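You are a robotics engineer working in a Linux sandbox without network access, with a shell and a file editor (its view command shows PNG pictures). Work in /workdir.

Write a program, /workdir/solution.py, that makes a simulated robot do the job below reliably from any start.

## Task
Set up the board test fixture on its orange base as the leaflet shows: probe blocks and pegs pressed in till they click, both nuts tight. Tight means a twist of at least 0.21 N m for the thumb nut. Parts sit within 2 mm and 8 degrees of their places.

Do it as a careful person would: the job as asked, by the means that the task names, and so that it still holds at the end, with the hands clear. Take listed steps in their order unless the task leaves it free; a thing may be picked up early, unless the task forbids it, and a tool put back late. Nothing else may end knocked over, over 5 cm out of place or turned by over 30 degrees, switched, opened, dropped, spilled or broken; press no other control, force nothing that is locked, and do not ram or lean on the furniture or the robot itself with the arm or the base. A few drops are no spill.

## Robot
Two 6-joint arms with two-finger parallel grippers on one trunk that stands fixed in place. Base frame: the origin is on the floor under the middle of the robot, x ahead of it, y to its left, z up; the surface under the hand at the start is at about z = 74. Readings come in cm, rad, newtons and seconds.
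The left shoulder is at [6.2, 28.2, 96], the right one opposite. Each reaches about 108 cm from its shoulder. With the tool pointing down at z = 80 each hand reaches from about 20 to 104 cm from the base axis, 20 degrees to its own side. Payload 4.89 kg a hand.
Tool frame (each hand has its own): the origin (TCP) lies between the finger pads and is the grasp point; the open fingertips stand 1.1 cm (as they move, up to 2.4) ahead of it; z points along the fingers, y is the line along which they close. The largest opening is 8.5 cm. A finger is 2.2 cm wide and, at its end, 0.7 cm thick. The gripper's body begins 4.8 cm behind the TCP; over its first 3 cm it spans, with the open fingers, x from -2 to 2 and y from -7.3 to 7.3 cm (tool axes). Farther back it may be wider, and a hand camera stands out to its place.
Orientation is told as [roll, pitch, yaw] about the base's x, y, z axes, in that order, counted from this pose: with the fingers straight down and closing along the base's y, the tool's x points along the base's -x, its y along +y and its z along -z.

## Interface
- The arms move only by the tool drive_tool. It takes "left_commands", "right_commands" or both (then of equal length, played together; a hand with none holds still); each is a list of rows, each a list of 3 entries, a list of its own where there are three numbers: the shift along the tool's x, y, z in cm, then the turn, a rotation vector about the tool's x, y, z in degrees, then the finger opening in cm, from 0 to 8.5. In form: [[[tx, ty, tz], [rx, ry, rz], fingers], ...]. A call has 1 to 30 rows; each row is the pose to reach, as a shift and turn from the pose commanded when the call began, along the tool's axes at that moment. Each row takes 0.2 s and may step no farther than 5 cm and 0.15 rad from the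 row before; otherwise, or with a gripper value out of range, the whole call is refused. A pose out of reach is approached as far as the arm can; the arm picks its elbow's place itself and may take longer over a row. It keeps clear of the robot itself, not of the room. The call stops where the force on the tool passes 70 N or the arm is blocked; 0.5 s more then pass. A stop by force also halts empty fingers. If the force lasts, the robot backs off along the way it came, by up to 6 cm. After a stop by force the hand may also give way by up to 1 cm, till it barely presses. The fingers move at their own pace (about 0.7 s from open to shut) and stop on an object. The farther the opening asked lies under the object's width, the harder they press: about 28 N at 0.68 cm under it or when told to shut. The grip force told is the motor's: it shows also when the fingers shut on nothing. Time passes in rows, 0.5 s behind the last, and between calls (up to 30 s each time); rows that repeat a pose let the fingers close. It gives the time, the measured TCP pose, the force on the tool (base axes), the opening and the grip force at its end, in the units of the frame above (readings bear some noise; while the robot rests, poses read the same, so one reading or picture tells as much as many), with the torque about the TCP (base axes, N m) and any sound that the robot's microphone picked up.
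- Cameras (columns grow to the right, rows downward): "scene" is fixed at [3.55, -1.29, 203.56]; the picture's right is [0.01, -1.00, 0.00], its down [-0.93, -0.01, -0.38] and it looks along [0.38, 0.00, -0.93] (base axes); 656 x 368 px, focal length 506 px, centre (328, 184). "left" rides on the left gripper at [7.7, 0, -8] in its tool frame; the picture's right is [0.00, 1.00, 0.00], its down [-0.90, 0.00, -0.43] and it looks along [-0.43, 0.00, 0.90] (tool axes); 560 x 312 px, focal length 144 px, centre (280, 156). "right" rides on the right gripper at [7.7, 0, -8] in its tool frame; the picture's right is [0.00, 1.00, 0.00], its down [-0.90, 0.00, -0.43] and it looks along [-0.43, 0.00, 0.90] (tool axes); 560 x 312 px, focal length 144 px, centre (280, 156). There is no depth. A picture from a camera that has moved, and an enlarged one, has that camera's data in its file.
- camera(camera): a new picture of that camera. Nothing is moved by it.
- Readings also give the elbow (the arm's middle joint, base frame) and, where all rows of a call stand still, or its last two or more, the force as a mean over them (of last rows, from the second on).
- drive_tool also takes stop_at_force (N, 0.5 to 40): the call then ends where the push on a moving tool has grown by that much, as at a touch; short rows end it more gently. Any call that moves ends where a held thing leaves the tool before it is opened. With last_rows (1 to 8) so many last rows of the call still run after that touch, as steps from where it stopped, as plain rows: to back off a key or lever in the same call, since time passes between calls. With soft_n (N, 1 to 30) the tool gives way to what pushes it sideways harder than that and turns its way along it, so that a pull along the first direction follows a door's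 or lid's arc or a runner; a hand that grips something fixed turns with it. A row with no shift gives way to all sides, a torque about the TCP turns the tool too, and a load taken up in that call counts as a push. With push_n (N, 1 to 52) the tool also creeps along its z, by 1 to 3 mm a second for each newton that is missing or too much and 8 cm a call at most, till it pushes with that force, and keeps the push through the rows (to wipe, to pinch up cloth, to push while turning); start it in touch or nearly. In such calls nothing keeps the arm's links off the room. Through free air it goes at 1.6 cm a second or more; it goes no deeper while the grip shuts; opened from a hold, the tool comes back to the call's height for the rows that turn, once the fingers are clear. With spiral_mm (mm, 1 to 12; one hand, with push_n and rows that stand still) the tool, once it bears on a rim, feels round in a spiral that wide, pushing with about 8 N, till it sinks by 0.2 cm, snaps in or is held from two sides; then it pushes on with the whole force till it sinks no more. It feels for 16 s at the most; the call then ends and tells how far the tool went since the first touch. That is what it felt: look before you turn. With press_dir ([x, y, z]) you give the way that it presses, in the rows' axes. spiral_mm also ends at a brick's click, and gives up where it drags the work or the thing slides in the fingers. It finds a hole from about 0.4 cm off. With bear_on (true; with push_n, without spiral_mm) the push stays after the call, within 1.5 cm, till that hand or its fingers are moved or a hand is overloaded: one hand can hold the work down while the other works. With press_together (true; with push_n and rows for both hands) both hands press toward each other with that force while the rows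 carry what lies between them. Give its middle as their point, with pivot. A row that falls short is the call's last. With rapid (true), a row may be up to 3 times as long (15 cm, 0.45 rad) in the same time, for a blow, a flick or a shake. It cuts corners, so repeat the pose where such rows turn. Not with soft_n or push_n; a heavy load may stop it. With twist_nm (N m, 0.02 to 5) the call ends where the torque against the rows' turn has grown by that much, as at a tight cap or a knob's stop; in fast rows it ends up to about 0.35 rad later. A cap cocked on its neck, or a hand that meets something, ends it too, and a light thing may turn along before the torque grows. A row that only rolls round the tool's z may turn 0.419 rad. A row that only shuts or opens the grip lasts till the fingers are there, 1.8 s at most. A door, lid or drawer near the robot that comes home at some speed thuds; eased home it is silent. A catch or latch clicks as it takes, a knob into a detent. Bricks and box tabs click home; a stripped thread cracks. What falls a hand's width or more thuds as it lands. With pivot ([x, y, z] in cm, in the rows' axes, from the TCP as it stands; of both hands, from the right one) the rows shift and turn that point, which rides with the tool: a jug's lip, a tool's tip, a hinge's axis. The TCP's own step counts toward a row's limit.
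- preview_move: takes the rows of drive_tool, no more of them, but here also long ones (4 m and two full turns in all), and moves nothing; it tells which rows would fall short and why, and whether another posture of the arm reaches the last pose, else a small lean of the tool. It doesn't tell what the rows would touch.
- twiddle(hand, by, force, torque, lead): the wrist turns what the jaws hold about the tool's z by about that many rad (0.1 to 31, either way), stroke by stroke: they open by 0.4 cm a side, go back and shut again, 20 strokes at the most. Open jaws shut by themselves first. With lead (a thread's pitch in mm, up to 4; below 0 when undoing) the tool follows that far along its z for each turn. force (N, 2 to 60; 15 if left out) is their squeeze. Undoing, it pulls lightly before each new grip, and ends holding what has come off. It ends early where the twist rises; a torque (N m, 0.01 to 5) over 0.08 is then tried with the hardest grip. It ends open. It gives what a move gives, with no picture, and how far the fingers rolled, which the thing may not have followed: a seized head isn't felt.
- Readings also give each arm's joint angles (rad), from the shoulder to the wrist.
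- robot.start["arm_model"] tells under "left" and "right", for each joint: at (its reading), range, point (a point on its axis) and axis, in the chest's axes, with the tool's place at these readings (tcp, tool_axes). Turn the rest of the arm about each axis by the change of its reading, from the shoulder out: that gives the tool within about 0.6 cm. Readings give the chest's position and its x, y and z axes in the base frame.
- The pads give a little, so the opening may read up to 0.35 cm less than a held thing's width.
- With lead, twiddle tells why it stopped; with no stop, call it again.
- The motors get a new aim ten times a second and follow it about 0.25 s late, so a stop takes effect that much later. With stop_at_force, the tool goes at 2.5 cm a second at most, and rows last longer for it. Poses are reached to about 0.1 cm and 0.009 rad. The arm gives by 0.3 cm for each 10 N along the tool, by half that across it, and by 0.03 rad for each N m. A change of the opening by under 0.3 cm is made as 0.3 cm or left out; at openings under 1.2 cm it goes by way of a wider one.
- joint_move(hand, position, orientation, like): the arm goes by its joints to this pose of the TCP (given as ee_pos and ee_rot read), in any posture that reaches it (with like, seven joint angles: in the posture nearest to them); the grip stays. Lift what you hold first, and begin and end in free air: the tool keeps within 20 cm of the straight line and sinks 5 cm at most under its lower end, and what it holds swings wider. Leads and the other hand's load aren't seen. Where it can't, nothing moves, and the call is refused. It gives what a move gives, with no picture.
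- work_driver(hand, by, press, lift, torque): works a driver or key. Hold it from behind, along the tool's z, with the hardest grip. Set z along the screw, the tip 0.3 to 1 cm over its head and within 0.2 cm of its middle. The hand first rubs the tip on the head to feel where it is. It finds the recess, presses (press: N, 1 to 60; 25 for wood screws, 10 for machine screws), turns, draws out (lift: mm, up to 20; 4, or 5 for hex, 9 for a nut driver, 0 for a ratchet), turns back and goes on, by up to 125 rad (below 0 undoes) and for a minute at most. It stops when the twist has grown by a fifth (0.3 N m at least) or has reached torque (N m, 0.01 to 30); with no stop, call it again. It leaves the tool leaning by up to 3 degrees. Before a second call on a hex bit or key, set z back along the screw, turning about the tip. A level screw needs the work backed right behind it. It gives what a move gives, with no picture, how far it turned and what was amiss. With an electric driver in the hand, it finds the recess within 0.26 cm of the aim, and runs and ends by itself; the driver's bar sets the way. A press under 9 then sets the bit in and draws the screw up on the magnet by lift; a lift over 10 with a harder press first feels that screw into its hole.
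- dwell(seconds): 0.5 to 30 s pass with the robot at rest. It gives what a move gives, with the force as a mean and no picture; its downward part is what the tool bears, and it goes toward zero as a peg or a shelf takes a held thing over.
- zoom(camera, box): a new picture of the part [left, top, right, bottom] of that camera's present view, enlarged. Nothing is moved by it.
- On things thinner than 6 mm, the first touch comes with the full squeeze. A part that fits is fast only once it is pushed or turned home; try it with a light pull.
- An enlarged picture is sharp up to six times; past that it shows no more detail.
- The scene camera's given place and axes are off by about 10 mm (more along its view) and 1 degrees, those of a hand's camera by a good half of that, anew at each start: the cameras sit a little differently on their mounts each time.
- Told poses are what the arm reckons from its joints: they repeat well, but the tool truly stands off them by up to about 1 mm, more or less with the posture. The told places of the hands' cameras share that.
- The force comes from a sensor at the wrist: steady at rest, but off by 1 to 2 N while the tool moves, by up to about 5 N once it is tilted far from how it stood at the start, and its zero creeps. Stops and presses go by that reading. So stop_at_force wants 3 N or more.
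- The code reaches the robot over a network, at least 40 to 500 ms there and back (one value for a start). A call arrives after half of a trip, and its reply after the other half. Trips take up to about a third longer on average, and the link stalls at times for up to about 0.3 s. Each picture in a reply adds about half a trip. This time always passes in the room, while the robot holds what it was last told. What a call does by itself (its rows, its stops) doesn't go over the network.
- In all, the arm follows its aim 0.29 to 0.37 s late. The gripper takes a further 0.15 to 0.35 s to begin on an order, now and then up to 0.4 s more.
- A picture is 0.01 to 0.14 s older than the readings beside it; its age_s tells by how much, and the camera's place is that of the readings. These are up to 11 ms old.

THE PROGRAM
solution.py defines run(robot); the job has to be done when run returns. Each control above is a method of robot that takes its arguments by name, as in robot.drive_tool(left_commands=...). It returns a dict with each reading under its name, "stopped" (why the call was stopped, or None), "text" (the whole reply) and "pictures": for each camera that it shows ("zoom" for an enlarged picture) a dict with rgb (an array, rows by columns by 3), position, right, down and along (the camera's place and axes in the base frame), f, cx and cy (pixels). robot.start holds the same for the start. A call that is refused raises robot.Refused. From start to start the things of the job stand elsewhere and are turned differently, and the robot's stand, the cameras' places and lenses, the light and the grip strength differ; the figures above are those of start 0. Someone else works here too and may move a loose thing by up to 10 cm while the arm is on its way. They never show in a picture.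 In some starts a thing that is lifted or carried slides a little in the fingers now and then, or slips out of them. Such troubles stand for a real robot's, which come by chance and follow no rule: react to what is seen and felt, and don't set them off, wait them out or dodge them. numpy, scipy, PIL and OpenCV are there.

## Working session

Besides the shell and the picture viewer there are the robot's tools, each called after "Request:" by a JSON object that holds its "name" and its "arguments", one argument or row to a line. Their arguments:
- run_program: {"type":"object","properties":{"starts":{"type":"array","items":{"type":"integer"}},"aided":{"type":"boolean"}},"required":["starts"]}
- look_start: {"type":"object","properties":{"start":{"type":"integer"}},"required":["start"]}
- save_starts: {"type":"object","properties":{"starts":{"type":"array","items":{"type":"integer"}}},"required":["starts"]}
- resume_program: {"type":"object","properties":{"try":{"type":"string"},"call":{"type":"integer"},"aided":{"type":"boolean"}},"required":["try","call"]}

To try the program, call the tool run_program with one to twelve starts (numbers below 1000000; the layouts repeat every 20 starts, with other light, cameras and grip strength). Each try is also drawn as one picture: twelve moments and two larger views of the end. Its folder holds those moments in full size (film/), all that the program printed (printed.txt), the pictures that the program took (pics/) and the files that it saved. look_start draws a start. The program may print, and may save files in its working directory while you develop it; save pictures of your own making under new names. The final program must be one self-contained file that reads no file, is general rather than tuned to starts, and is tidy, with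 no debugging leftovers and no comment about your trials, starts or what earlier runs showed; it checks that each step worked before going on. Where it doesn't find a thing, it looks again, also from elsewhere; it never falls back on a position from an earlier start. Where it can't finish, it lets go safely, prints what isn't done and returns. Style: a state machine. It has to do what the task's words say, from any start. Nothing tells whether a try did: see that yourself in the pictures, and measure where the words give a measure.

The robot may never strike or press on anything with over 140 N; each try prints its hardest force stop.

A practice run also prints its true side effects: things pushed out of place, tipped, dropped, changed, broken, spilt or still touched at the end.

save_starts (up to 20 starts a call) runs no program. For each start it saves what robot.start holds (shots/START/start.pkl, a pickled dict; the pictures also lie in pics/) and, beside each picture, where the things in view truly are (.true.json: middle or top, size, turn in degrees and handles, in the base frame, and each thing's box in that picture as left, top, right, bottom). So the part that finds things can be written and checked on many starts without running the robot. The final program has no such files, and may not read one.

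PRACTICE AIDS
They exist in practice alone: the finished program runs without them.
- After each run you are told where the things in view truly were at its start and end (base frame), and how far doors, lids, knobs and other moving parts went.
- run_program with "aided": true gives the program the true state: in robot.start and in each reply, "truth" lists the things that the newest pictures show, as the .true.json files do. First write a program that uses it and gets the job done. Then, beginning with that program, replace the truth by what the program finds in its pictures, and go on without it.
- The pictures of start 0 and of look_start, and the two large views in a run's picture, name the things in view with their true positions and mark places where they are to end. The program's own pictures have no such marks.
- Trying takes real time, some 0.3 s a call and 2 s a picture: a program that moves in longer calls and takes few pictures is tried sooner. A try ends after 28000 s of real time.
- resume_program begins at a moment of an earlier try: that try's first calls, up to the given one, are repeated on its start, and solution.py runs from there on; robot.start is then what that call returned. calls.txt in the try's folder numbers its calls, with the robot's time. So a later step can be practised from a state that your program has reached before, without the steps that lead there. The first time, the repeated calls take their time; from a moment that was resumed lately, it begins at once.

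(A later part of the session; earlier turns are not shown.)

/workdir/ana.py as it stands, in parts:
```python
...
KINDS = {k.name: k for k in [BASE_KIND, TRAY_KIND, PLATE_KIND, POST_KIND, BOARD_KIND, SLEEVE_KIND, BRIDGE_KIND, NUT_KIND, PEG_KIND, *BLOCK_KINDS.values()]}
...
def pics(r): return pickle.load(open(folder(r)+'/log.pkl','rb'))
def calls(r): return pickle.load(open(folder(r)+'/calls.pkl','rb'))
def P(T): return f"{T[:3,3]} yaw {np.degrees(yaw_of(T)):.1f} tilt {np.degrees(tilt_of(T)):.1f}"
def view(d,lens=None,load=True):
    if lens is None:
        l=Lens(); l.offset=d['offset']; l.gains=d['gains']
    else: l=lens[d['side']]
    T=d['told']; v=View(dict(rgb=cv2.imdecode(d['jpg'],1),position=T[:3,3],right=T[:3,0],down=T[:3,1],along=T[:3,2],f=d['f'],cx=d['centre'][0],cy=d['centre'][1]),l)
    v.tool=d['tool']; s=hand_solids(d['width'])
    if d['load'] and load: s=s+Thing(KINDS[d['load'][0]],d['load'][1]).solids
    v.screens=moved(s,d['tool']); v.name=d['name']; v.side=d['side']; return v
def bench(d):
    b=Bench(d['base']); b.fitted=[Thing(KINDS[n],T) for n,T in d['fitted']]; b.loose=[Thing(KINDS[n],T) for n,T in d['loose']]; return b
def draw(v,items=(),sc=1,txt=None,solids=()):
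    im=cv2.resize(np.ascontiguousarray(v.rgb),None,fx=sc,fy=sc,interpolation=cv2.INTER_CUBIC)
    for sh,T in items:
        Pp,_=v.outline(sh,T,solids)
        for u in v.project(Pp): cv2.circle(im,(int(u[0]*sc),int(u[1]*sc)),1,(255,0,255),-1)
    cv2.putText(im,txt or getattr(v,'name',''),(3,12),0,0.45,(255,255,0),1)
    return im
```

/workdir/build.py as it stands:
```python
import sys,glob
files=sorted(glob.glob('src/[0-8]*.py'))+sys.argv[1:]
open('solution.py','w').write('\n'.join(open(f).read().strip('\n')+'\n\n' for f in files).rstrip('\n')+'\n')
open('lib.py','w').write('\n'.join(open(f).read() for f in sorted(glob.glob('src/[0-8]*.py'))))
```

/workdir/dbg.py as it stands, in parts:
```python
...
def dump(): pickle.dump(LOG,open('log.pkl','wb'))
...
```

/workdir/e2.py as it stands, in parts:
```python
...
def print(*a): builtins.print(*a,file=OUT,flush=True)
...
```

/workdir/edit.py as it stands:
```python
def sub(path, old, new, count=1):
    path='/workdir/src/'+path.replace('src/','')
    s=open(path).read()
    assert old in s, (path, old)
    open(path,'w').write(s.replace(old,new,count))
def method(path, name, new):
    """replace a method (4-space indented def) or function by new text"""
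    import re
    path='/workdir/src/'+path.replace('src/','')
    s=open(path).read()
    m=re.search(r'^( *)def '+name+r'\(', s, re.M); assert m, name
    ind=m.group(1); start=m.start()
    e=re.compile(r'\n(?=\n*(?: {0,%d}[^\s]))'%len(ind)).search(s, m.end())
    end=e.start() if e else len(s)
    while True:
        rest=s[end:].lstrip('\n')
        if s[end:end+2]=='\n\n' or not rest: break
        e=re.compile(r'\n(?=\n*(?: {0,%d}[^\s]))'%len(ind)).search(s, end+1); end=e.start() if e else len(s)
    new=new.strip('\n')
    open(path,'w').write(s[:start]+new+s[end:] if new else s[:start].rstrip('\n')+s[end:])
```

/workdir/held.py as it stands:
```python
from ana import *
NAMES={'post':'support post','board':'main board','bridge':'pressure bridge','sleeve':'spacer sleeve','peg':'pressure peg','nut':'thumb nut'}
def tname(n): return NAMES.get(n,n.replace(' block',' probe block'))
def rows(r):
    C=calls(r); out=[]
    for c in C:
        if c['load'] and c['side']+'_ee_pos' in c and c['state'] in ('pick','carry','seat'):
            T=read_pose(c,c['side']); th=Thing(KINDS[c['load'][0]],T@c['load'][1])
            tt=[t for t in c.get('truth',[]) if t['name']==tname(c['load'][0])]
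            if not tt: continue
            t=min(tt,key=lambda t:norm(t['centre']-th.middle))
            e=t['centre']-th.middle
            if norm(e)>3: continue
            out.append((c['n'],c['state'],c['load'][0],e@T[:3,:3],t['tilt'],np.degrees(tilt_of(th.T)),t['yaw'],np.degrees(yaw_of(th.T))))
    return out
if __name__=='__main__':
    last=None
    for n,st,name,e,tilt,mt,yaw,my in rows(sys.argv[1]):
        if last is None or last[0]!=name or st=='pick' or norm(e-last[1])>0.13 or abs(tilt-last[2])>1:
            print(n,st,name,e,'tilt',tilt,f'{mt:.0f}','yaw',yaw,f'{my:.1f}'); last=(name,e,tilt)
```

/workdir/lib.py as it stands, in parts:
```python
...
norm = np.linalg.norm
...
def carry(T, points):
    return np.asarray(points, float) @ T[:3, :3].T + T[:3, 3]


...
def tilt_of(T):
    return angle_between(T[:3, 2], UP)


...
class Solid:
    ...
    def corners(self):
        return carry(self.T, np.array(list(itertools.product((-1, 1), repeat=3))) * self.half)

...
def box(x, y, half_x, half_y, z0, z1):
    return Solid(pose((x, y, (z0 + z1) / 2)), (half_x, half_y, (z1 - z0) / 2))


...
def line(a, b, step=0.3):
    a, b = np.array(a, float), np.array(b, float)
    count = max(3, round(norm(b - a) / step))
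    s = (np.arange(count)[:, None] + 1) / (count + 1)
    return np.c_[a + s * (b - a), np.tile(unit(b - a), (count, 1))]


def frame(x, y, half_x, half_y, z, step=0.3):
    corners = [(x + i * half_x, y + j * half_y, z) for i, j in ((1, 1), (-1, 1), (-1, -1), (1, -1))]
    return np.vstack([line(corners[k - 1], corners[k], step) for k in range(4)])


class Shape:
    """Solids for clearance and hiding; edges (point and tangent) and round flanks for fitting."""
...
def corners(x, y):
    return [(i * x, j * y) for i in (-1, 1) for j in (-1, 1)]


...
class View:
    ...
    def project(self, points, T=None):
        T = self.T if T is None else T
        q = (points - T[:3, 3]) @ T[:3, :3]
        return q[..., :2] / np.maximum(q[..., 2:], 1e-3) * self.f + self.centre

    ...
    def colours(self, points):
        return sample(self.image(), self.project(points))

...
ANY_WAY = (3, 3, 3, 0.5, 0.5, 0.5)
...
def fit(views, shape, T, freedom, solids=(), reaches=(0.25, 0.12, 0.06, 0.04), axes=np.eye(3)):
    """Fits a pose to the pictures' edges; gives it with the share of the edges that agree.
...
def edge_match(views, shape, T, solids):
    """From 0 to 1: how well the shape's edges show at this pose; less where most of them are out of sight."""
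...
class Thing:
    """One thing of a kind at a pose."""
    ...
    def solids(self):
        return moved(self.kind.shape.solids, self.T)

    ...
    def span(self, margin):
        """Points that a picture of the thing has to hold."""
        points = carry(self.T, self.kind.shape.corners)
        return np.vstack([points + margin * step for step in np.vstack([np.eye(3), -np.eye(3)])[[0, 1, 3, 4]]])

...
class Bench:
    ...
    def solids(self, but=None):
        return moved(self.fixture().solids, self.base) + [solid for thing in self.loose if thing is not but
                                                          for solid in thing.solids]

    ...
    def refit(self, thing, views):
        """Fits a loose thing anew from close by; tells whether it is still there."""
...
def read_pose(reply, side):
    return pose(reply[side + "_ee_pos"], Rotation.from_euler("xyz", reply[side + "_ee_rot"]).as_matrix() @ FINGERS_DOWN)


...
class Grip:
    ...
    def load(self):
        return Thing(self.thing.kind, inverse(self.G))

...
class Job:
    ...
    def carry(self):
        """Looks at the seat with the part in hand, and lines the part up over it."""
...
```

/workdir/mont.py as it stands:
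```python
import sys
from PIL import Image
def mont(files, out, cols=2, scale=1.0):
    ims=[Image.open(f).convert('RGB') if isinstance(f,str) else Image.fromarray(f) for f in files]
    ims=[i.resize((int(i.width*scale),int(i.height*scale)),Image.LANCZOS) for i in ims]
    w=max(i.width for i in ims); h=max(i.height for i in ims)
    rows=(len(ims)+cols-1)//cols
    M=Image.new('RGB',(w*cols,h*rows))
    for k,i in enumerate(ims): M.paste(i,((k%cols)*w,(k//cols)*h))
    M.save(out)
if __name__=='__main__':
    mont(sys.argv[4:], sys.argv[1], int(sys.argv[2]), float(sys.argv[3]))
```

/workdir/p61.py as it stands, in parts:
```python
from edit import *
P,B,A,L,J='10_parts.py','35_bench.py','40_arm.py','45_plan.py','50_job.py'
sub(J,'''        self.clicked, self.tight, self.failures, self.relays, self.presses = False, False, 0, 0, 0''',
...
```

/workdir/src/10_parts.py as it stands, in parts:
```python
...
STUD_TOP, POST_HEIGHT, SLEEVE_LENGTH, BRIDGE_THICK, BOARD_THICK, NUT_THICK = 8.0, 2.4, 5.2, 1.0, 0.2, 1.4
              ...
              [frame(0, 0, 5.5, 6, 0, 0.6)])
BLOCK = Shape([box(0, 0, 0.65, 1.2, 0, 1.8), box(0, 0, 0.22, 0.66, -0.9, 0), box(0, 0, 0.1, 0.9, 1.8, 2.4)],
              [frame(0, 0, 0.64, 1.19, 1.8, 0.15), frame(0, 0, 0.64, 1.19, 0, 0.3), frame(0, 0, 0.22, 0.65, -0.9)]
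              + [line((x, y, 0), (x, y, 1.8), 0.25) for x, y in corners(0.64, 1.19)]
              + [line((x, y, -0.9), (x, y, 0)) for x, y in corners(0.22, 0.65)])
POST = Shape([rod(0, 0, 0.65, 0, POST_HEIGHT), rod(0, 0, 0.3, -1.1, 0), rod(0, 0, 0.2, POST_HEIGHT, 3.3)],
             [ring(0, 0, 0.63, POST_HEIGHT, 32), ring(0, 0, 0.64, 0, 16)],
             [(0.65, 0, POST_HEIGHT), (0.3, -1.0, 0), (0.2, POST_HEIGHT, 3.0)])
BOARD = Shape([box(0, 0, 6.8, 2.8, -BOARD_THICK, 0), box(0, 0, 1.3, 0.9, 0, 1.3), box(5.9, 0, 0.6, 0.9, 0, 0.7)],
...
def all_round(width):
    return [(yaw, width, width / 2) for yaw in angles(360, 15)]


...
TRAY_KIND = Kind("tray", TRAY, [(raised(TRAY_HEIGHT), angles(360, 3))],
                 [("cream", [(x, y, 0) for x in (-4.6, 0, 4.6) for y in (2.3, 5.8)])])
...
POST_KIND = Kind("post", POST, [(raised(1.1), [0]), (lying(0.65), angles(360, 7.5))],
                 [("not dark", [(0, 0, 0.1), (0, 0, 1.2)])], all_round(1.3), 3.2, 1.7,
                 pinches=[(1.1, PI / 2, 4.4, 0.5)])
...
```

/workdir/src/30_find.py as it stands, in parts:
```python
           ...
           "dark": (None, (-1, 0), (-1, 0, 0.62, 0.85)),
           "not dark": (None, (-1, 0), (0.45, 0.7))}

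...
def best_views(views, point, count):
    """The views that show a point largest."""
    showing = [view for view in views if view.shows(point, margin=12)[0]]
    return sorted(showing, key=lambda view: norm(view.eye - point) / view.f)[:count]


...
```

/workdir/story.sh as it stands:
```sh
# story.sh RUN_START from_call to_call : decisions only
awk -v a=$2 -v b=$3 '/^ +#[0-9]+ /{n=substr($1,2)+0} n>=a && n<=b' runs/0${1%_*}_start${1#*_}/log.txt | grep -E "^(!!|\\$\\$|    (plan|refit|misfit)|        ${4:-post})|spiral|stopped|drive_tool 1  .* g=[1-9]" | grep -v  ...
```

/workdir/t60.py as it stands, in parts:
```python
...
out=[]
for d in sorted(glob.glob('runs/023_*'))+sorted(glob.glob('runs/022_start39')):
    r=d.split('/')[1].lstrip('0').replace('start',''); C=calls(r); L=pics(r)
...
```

View /workdir/v/a.png

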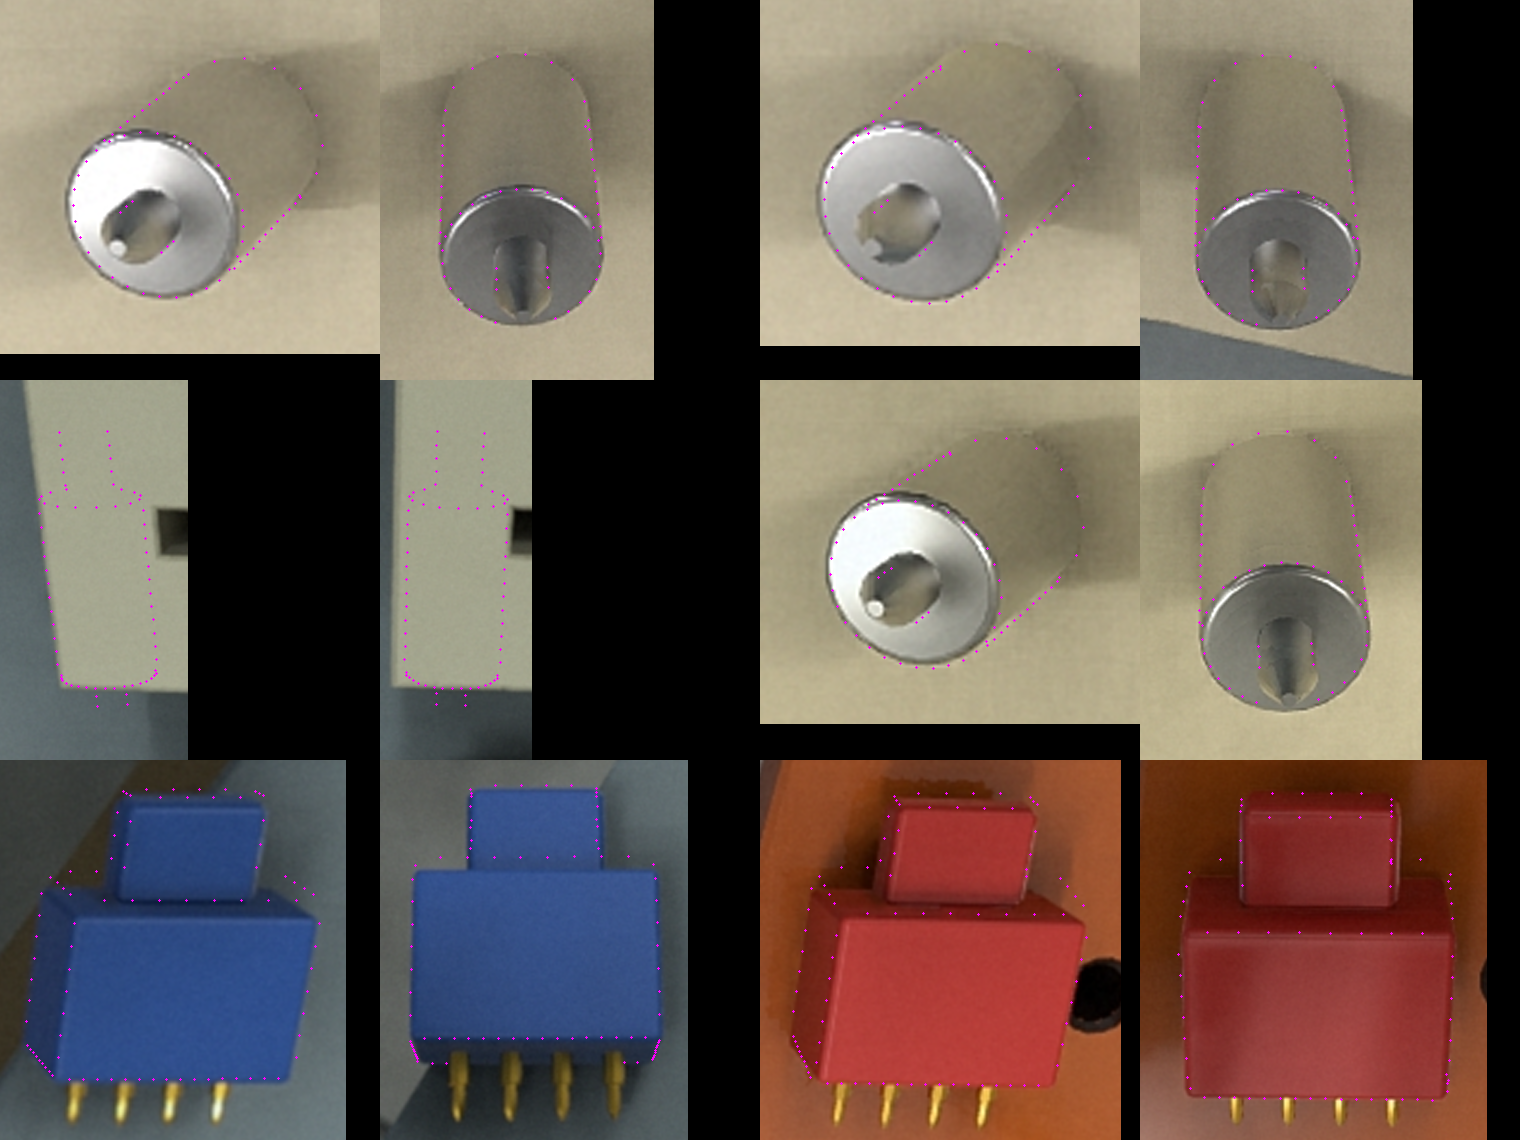

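```bash
cd /workdir; cat > t62.py <<'E'
# close-ups of things just before a pick that worked -> data/close.pkl
from ana import *
from held import tname
out=[]
for d in sorted(glob.glob('runs/023_*'))+sorted(glob.glob('runs/022_*')):
    r=d.split('/')[1].lstrip('0').replace('start',''); C=calls(r); L=pics(r)
    for a,b in zip(C,C[1:]):
        if b['state']=='pick' and b['load'] and not a['load']:
            S=list(itertools.takewhile(lambda p:p['name']=='locate',[p for p in L if p['n']<=a['n']][::-1]))[::-1][-3:]
            if not S: continue
            T=read_pose(a,a['side'])@b['load'][1]; kind=KINDS[b['load'][0]]; mid=carry(T,kind.shape.middle)
            tt=[t for c in C if c['n']==S[-1]['n'] for t in c.get('truth',[]) if t['name']==tname(kind.name) and norm(t['centre']-mid)<1.5]
            out.append(dict(run=r,n=a['n'],kind=kind.name,T=T,views=S,truth=tt[0] if tt else None,aided=bool(C[5].get('truth') or C[3].get('truth'))))
pickle.dump(out,open('data/close.pkl','wb'))
for e in out:
    if tilt_of(e['T'])>.5 and e['kind']!='peg': print(e['run'],e['n'],e['kind'],P(e['T']),e['truth'] and (e['truth']['centre'],e['truth']['tilt']))
E
OMP_NUM_THREADS=1 python t62.py | cut -c1-150
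cat > t61.py <<'E'
from ana import *
D=pickle.load(open('data/close.pkl','rb'))
def setup(e):
    V=[view(d) for d in e['views']]; b=bench(e['views'][-1]); kind=KINDS[e['kind']]
    b.loose=[t for t in b.loose if not(t.kind is kind and norm(t.middle-carry(e['T'],kind.shape.middle))<2)]
    return V,b,Thing(kind,e['T'])
def tiles(V,th,b,size=380):
    ims=[]
    for v in V:
        uv=v.project(th.span(0.3)); lo=np.maximum(uv.min(0),0).astype(int); hi=np.minimum(uv.max(0),v.size).astype(int)
        sc=size/max(hi-lo); im=draw(v,[(th.kind.shape,th.T)],sc=sc,solids=b.solids(th))
        im=im[int(lo[1]*sc):int(hi[1]*sc),int(lo[0]*sc):int(hi[0]*sc)]; o=np.zeros((size,size,3),np.uint8); o[:im.shape[0],:im.shape[1]]=im[:size,:size]; ims.append(o)
    return ims
if __name__=='__main__':
  ims=[]
  for key in sys.argv[1:]:
    e=next(e for e in D if f"{e['run']}:{e['n']}"==key)
    V,b,th=setup(e); b.refit(th,V); print(key,P(th.T),th.score)
    ims+=tiles(V[-2:],th,b)
  mont(ims,'v/a.png',4,1.0)
E
```

```text
23_41 180 blue block [44.75 17.06 74.64] yaw 143.9 tilt 89.8 ([45.1, 16.3, 74.6], 90)
23_41 362 post [60.2   3.47 74.65] yaw 147.5 tilt 89.9 ([60.5, 3.6, 74.7], 90)
23_41 381 post [49.55 26.33 74.68] yaw -94.7 tilt 88.1 ([49.5, 27.7, 74.6], 90)
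23_43 236 green block [56.53  6.32 74.64] yaw 96.9 tilt 89.8 ([56.0, 5.7, 74.6], 90)
23_44 181 green block [71.1  17.38 78.69] yaw -47.1 tilt 88.4 ([70.7, 18.1, 78.6], 90)
23_44 376 post [69.23 43.68 74.78] yaw 136.7 tilt 89.7 None
23_44 391 post [65.35 38.84 74.65] yaw 139.9 tilt 90.0 None
23_44 469 post [60.66 22.01 74.66] yaw 157.5 tilt 90.1 None
23_45 191 red block [59.92  7.19 77.85] yaw 8.9 tilt 90.0 ([60.0, 6.3, 77.8], 90)
23_45 206 red block [43.93 12.23 74.65] yaw -142.6 tilt 90.1 ([44.0, 11.4, 74.6], 90)
23_45 223 red block [43.81 12.26 74.65] yaw 169.7 tilt 90.0 ([43.8, 11.4, 74.6], 90)
23_45 238 red block [43.87 12.29 74.65] yaw -4.0 tilt 90.0 ([44.0, 11.4, 74.6], 90)
23_45 581 post [64.22 54.12 74.65] yaw 137.1 tilt 89.9 None
23_45 599 post [62.69 44.   74.65] yaw 94.4 tilt 90.0 None
23_45 659 post [63.97 60.71 74.85] yaw -179.5 tilt 82.3 None
23_46 98 red block [ 64.51 -12.13  78.12] yaw -99.1 tilt 97.6 ([64.6, -12.9, 77.8], 90)
23_46 113 red block [ 89.77 -29.23  74.65] yaw -27.1 tilt 90.1 ([89.6, -30.0, 74.6], 90)
23_49 347 post [54.28 54.26 74.65] yaw 177.7 tilt 89.9 None
23_54 122 red block [59.19 -6.92 77.83] yaw 93.8 tilt 89.5 ([59.1, -7.6, 77.8], 90)
23_54 137 red block [76.07 -5.16 74.81] yaw 159.1 tilt 89.2 ([75.9, -5.9, 74.6], 90)
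23_54 438 post [64.14 43.82 74.92] yaw 176.0 tilt 83.1 None
23_55 324 green block [61.23 -0.28 77.85] yaw 10.4 tilt 89.9 ([60.4, -0.4, 77.8], 90)
23_55 340 green block [58.22 10.15 74.64] yaw 29.9 tilt 89.9 ([57.4, 10.2, 74.6], 90)
23_55 597 nut [42.75 -0.52 74.21] yaw -108.8 tilt 177.8 None
23_55 613 nut [47.   -9.52 75.61] yaw 161.9 tilt 90.0 None
23_55 653 nut [60.71  4.05 77.27] yaw 96.1 tilt 175.8 None
23_55 672 nut [ 70.41 -10.1   75.4 ] yaw 66.6 tilt 90.2 None
23_59 96 red block [57.27  9.94 74.65] yaw 105.4 tilt 89.9 ([57.9, 9.5, 74.6], 90)
23_59 211 green block [72.9   8.45 74.76] yaw 94.9 tilt 84.9 ([73.1, 7.6, 74.6], 90)
23_59 227 green block [78.1  22.57 74.65] yaw -89.9 tilt 90.1 ([78.1, 21.8, 74.6], 90)
22_33 250 sleeve [ 54.08 -31.09  74.9 ] yaw -47.8 tilt 89.9 ([53.9, -33.5, 74.9], 90)
```

```bash
cd /workdir; OMP_NUM_THREADS=1 python t61.py 23_41:362 23_41:381 23_44:376 23_45:581 23_49:347 23_54:438
```

```text
23_41:362 [60.18  3.52 74.65] yaw 147.4 tilt 89.9 0.3801806525711813
23_41:381 [49.56 26.33 74.68] yaw -94.7 tilt 88.1 0.5436395615199993
23_44:376 [69.04 43.72 74.85] yaw 179.7 tilt 82.0 0.394440210445174
23_45:581 [64.23 54.1  74.65] yaw 137.3 tilt 89.9 0.34592937877352625
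23_49:347 [54.27 54.25 74.65] yaw 177.7 tilt 89.9 0.3729675496900952
23_54:438 [64.13 43.81 74.92] yaw 176.0 tilt 83.1 0.4423614379337864
```

View /workdir/v/a.png

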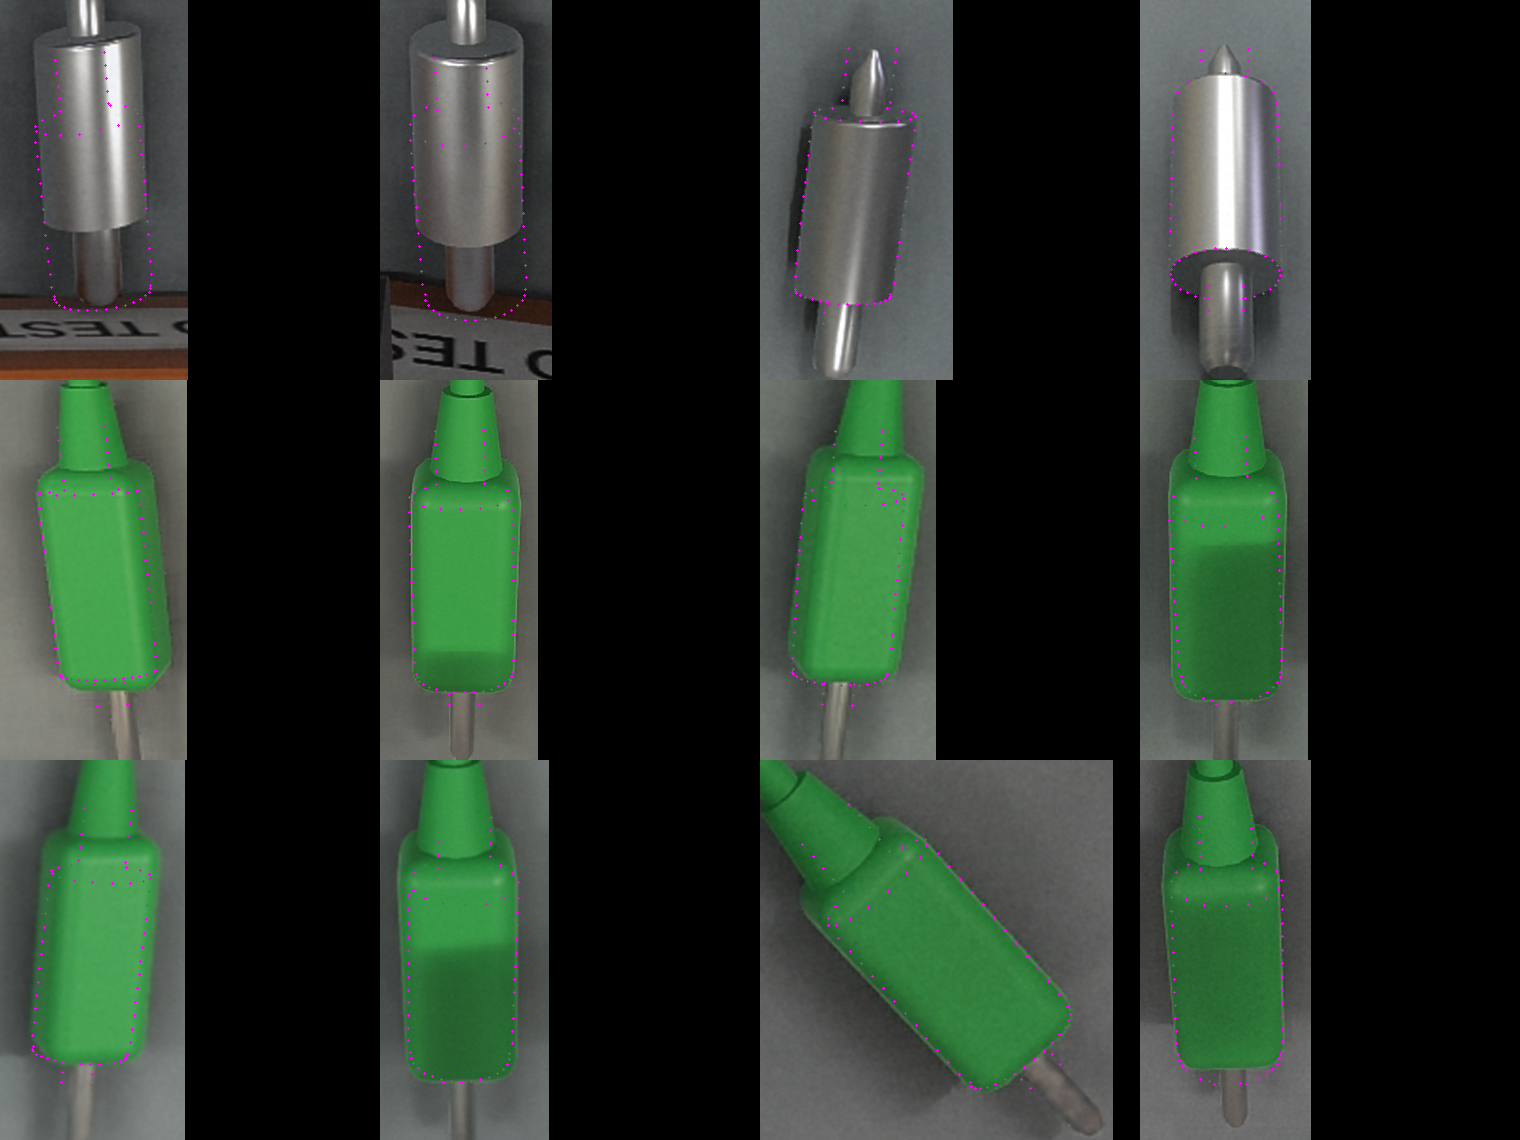

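```bash
cd /workdir; cat > t63.py <<'E'
from t61 import *
E=[e for e in D if 'block' in e['kind'] and tilt_of(e['T'])>.5]
S=[setup(e) for e in E]
def shape(s=0,b=-.9,tx=.22,ty=.65,hx=.64,hy=1.19):
    return Shape([box(0, 0, hx+.01, hy+.01, s, 1.8), box(0, 0, tx, ty+.01, b, s), box(0, 0, 0.1, 0.9, 1.8, 2.4)],
              [frame(0, 0, hx, hy, 1.8, 0.15), frame(0, 0, hx, hy, s, 0.3), frame(0, 0, tx, ty, b)]
              + [line((x, y, s), (x, y, 1.8), 0.25) for x, y in corners(hx, hy)]
              + [line((x, y, b), (x, y, s)) for x, y in corners(tx, ty)])
def score(**k):
    sh=shape(**k); out=[]
    for V,b,th in S:
        T,share=fit(V,sh,th.T,ANY_WAY,[],reaches=(.2,.1,.06)); out.append((share,edge_match(V,sh,T,[])))
    return np.mean(out,0)
cur=dict(s=.15,b=-.9,tx=.22,ty=.65,hx=.64,hy=1.19)
for k,vals in dict(s=(0,.1,.15,.2,.25,.3),b=(-1,-.95,-.9,-.85,-.8,-.7),tx=(.2,.25,.3,.35),ty=(.6,.65,.7,.75),hx=(.6,.64,.68),hy=(1.15,1.19,1.23)).items():
    r=[(score(**{**cur,k:v}),v) for v in vals]; print(k,[(v,s.round(3).tolist()) for s,v in r]); cur[k]=max(r,key=lambda x:x[0].prod())[1]
print(cur)
E
OMP_NUM_THREADS=1 python t63.py; bash story.sh 23_45 175 245 xx | head -40
```

```text
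s [(0, [0.663, 0.479]), (0.1, [0.682, 0.512]), (0.15, [0.724, 0.525]), (0.2, [0.679, 0.497]), (0.25, [0.626, 0.461]), (0.3, [0.617, 0.443])]
b [(-1, [0.698, 0.492]), (-0.95, [0.712, 0.506]), (-0.9, [0.724, 0.525]), (-0.85, [0.755, 0.535]), (-0.8, [0.73, 0.531]), (-0.7, [0.687, 0.508])]
tx [(0.2, [0.745, 0.534]), (0.25, [0.755, 0.536]), (0.3, [0.751, 0.535]), (0.35, [0.73, 0.528])]
ty [(0.6, [0.714, 0.515]), (0.65, [0.755, 0.536]), (0.7, [0.756, 0.534]), (0.75, [0.7, 0.508])]
hx [(0.6, [0.754, 0.536]), (0.64, [0.755, 0.536]), (0.68, [0.752, 0.532])]
hy [(1.15, [0.72, 0.522]), (1.19, [0.755, 0.536]), (1.23, [0.653, 0.481])]
{'s': 0.15, 'b': -0.85, 'tx': 0.25, 'ty': 0.65, 'hx': 0.64, 'hy': 1.19}
 plan: True right red block at [59.97 6.35 77.85] tilt 45 w 2.4 open 3.2 cost 2.92 final False [43.93 12.27 74.65]
 refit: True red block [59.93 7.11 77.85] yaw 92.0 score 0.54
 plan: True right red block at [59.96 6.36 77.85] tilt 45 w 2.4 open 3.2 cost 2.59 final False [43.93 12.27 74.65]
 refit: True red block [59.91 7.19 77.85] yaw 92.2 score 0.50
 #191 drive_tool 1 t=274 r p=[60.02 5.04 79.79] F=[ 2.2 0.1 -1.5] w=2.41 g=40 
 #194 drive_tool 1 t=279 r p=[43.94 10.08 77.18] F=[ 2.7 0.2 -1.9] w=2.41 g=40 
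 #196 drive_tool 1 t=282 r p=[43.95 10.05 76.57] F=[2.8 0.5 1. ] w=2.41 g=40 
 plan: True right red block at [43.93 11.52 74.65] tilt 45 w 2.4 open 3.6 cost 0.02 final False [43.93 12.27 74.65]
 refit: True red block [43.93 12.15 74.65] yaw 89.8 score 0.64
 plan: True right red block at [43.93 11.4 74.65] tilt 45 w 2.4 open 3.6 cost 0.06 final False [43.93 12.27 74.65]
 refit: True red block [43.92 12.23 74.65] yaw 90.1 score 0.58
 #206 drive_tool 1 t=296 r p=[43.94 10.08 76.61] F=[ 2.8 -0.1 -1.6] w=2.41 g=40 
 #209 drive_tool 1 t=300 r p=[43.95 10.06 77.23] F=[ 2.9 -0.1 -1.9] w=2.41 g=40 
 #210 drive_tool 1 t=301 r p=[43.99 10.17 77.22] F=[ 2.8 -0.1 -1.7] w=2.41 g=39 
 #211 drive_tool 1 t=302 r p=[43.86 10.11 77.19] F=[ 2.6 0.2 -2. ] w=2.41 g=40 
 #213 drive_tool 1 t=304 r p=[43.87 10.13 76.59] F=[ 3. 0.4 -1. ] w=2.41 g=40 
 plan: True right red block at [43.93 11.52 74.65] tilt 45 w 2.4 open 3.6 cost 0.02 final False [43.93 12.27 74.65]
 refit: True red block [43.82 12.19 74.65] yaw 90.8 score 0.65
 plan: True right red block at [43.83 11.44 74.65] tilt 45 w 2.4 open 3.6 cost 0.06 final False [43.93 12.27 74.65]
 refit: True red block [43.81 12.26 74.65] yaw 90.3 score 0.57
 #223 drive_tool 1 t=319 r p=[43.82 10.12 76.61] F=[ 2.4 -0.1 -1.8] w=2.41 g=40 
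 #226 drive_tool 1 t=323 r p=[43.95 10.14 77.23] F=[ 2.6 -0.2 -1.6] w=2.41 g=40 
 #228 drive_tool 1 t=326 r p=[43.92 10.1 76.62] F=[ 2.9 0.3 -1.3] w=2.41 g=40 
 plan: True right red block at [43.93 11.52 74.65] tilt 45 w 2.4 open 3.6 cost 0.02 final False [43.93 12.27 74.65]
 refit: True red block [43.9 12.22 74.65] yaw 90.2 score 0.70
 plan: True right red block at [43.9 11.47 74.65] tilt 45 w 2.4 open 3.6 cost 0.06 final False [43.93 12.27 74.65]
 refit: True red block [43.9 12.28 74.65] yaw 90.6 score 0.59
 #238 drive_tool 1 t=340 r p=[43.91 10.12 76.54] F=[ 2.6 -0.1 -1.7] w=2.41 g=40 
 #241 drive_tool 1 t=344 r p=[43.96 10.11 77.2 ] F=[ 3. 0.2 -1.8] w=2.41 g=40 
 #243 drive_tool 1 t=347 r p=[43.93 10.08 76.56] F=[ 2.9 0. -1. ] w=2.41 g=40 
$$ GAVE UP red block
 plan: True left yellow block at [68.19 22.77 78.65] tilt 0 w 1.3 open 2.5 cost 1.33 final True [66.08 3.82 77.2 ]
```

```bash
cd /workdir; cat t41.py p41.sh; cat t40.py | head -40
```

```text
from t25 import *
def job_for(s):
    class F: start=pickle.load(open(f'shots/{s}/start.pkl','rb'))
    j=Job(F); j.bench=bench(s); j.tell=lambda t:None; return j
def simulate(j,out,upto=0):
    B=j.bench
    while len(j.steps)>upto:
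        st=j.step; k=st.kind
        r=j.choose()
        if r is not State.LOCATE:
            if st.failures==1: out.append('(bold)'); continue
            out.append(k.name+':FAIL'); B.loose.remove(B.all_of(k)[0])
        else:
            g=j.grip; kk=g.thing.kind
            if g.tilt or not j.seat_aim.final or g.room<.25: out.append(f"{kk.name[:3]}{g.arm.side[0].upper()}{np.degrees(g.tilt):.0f}{'' if g.tilt<3 else '/%.1f'%g.width}:{g.room:.2f}{'' if j.seat_aim.final else '>relay' if kk is k else '>EARLY'}")
            B.lift(g.thing); g.arm.T=j.seat_aim.T@g.G
            if not j.seat_aim.final:
                B.loose.append(Thing(kk,j.seat_aim.T)); st.relays+=1
                if st.relays<5: continue
        B.fitted.append(Thing(k,shifted(st.place,-THREAD*UP*(k is NUT_KIND)))); j.steps.pop(0)
if __name__=='__main__':
  for s in map(int,sys.argv[1:]):
    j=job_for(s); out=[]; t0=time.time(); simulate(j,out)
    print(s,'%.0fs'%(time.time()-t0),' '.join(out).replace(':0.60',''),flush=True)
(OMP_NUM_THREADS=1 python t41.py 0 1 2 3 4 5 6 7 8 9 > /tmp/a.txt 2>&1 & OMP_NUM_THREADS=1 python t41.py 10 11 12 13 14 15 16 17 18 19 > /tmp/b.txt 2>&1; wait); cat /tmp/a.txt /tmp/b.txt
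from ana import *
for run,sets in (('20_3',([75],[75,76],[79],[79,80],[93],[93,94])),('20_4',None),('20_6',None),('20_11',None),('20_2',None)):
    L=pics(run)
    if sets is None:
        ks=[k for k,d in enumerate(L) if d['step']=='nut' and d['name']=='locate']
        sets=[x for k in ks[::2] for x in ([k],[k,k+1])]
    for ks in sets:
        d=L[ks[0]]; B=bench(d); V=[view(L[k]) for k in ks]
        th=min(B.all_of(NUT_KIND),key=lambda t:norm(V[0].project(t.middle)-V[0].size/2))
        sol=B.solids(th); o=[]
        for T in (th.T, th.T@end_for_end(1.4)):
            r=max([B.rate(V,NUT_KIND,S,(1,1,0,0,0,.3),sol) for S in (T,snap(V[-1],NUT,T,0.8,sol))],key=lambda t:t.score); o.append(f"{r.score:.2f}")
        B.refit(th,V); print(run,ks,o,P(th.T))
```

```bash
cd /workdir; cat > e70.py <<'E'
from edit import *
sub('10_parts.py','''BLOCK = Shape([box(0, 0, 0.65, 1.2, 0, 1.8), box(0, 0, 0.22, 0.66, -0.9, 0), box(0, 0, 0.1, 0.9, 1.8, 2.4)],
              [frame(0, 0, 0.64, 1.19, 1.8, 0.15), frame(0, 0, 0.64, 1.19, 0, 0.3), frame(0, 0, 0.22, 0.65, -0.9)]
              + [line((x, y, 0), (x, y, 1.8), 0.25) for x, y in corners(0.64, 1.19)]
              + [line((x, y, -0.9), (x, y, 0)) for x, y in corners(0.22, 0.65)])''',
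'''BLOCK = Shape([box(0, 0, 0.65, 1.2, 0.15, 1.8), box(0, 0, 0.26, 0.68, -0.85, 0.15), box(0, 0, 0.1, 0.9, 1.8, 2.4)],
              [frame(0, 0, 0.64, 1.19, 1.8, 0.15), frame(0, 0, 0.64, 1.19, 0.15, 0.3), frame(0, 0, 0.25, 0.67, -0.85, 0.2)]
              + [line((x, y, 0.15), (x, y, 1.8), 0.25) for x, y in corners(0.64, 1.19)]
              + [line((x, y, -0.85), (x, y, 0.15), 0.2) for x, y in corners(0.25, 0.67)])''')
sub('10_parts.py','''[(0.65, 0, POST_HEIGHT), (0.3, -1.0, 0), (0.2, POST_HEIGHT, 3.0)])''','''[(0.65, 0, POST_HEIGHT), (0.3, -0.9, 0), (0.2, POST_HEIGHT, 2.9)])''')
sub('10_parts.py','''[("not dark", [(0, 0, 0.1), (0, 0, 1.2)])], all_round(1.3), 3.2, 1.7,''','''[("metal", [(x, y, 2.0) for x, y in corners(0.2, 0.2)])], all_round(1.3), 3.2, 1.7,''')
sub('30_find.py','''           "not dark": (None, (-1, 0), (0.45, 0.7))}''','''           "metal": (None, (-1, 0, 0.17, 0.3), (0.4, 0.6))}''')
E
python e70.py; python build.py; cat > t64.py <<'E'
# colour of lying / standing posts in survey views
from ana import *
from held import tname
D=pickle.load(open('data/drops.pkl','rb'))
for e in D:
    if e['kind']!='post': continue
    V=[view(d) for d in e['views']]; b=bench(e['views'][0]); b.loose=[t for t in b.loose if t.kind is TRAY_KIND]
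    for t in e['truth']:
        if t['name']=='support post' and (t['tilt']>60 or t['centre'][2]>78.9):
            c=np.array(t['centre'],float); pts=c[None] if t['tilt']>60 else (c+(0,0,.9))[None]
            W=best_views(V,c,4); rgb=np.array([v.colours(pts)[0] for v in W]); hsv=cv2.cvtColor(rgb[None].astype(np.float32),cv2.COLOR_RGB2HSV)[0]
            if t['tilt']>60 or np.random.rand()<.4: print(e['run'],e['n'],c,t['tilt'],'S',hsv[:,1],'V',hsv[:,2])
E
OMP_NUM_THREADS=1 python t64.py
```

```text
23_41 242 [65.2  6.5 77.9] 90 S [0.02 0.02 0.02 0.  ] V [1.53 1.46 1.8  1.49]
23_41 242 [67.1 26.  79. ] 0 S [0.06 0.04 0.01 0.03] V [1.3  1.2  1.96 1.43]
23_41 242 [71.7 26.2 79. ] 0 S [0.06 0.01 0.03 0.03] V [1.21 1.8  1.13 1.46]
23_41 301 [57.8  7.9 74.7] 90 S [0.02 0.02 0.   0.01] V [1.03 1.18 1.4  1.29]
23_41 301 [60.5  3.6 74.7] 90 S [0.01 0.01 0.   0.04] V [2.03 1.55 2.08 1.27]
23_41 383 [57.8  7.9 74.7] 90 S [0.03 0.01 0.01 0.  ] V [0.94 2.1  1.05 1.58]
23_41 383 [70.2 17.1 74.7] 90 S [0.03 0.03 0.02 0.01] V [1.04 1.52 1.   0.9 ]
23_44 219 [65.5 22.2 79. ] 0 S [0.02 0.03 0.02] V [1.03 1.42 1.26]
23_44 275 [71.9  3.6 77.9] 90 S [0.02 0.01 0.08 0.07] V [1.13 0.94 2.14 1.4 ]
23_44 336 [72.4  3.5 77.8] 90 S [0.1  0.04 0.07 0.03] V [1.84 1.12 1.15 1.05]
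23_44 336 [76.  13.4 78.7] 90 S [0.02 0.09 0.01 0.06] V [1.46 2.07 0.76 1.16]
23_45 468 [54.3 27.  79. ] 0 S [0.04 0.01 0.02 0.03] V [1.34 1.93 1.05 1.27]
23_45 468 [58.9 27.1 79. ] 0 S [0.03 0.02 0.03 0.03] V [1.26 1.49 1.17 1.23]
23_45 468 [76.5  1.9 74.7] 90 S [0.05 0.02 0.02 0.06] V [1.2  1.24 1.41 1.24]
23_45 468 [68.1 27.3 79. ] 0 S [0.02 0.02 0.06 0.04] V [1.48 1.69 1.05 1.08]
23_45 541 [60.5  1.2 77.9] 90 S [0.03 0.06 0.01 0.01] V [1.79 2.16 1.22 1.06]
23_45 541 [76.5  1.9 74.7] 90 S [0.01 0.02 0.06 0.05] V [1.51 1.65 1.09 1.23]
23_46 337 [63.4 15.5 79. ] 0 S [0.09 0.04 0.08 0.02] V [1.41 1.17 1.27 2.25]
23_46 398 [63.4 15.5 79. ] 0 S [0.05 0.02 0.03 0.03] V [1.25 2.22 1.24 1.27]
23_46 398 [74.6  0.2 77.9] 90 S [0.01 0.04 0.04 0.06] V [1.77 0.96 1.35 0.82]
23_46 398 [72.6 15.5 79. ] 0 S [0.04 0.04 0.02 0.04] V [1.19 1.05 1.89 1.27]
23_46 462 [74.6  0.2 77.9] 90 S [0.02 0.05 0.01 0.02] V [1.87 1.14 1.35 1.94]
23_46 462 [ 59.3 -14.6  74.7] 90 S [0.02 0.06 0.02 0.03] V [1.65 1.2  1.35 1.87]
23_49 188 [48.3 23.4 79. ] 0 S [0.05 0.04 0.01 0.04] V [1.54 1.26 1.86 1.17]
23_49 188 [58.5  5.3 77.9] 90 S [0.04 0.01 0.03 0.02] V [1.16 1.73 1.17 1.79]
23_49 270 [58.5  5.3 77.9] 90 S [0.02 0.04 0.02 0.04] V [1.68 1.08 2.06 1.01]
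23_54 361 [48.6 19.8 79. ] 0 S [0.04 0.04 0.01 0.03] V [1.14 1.19 1.81 1.32]
23_54 361 [58.5  2.3 77.9] 90 S [0.03 0.01 0.02 0.02] V [1.16 1.91 1.01 1.48]
```

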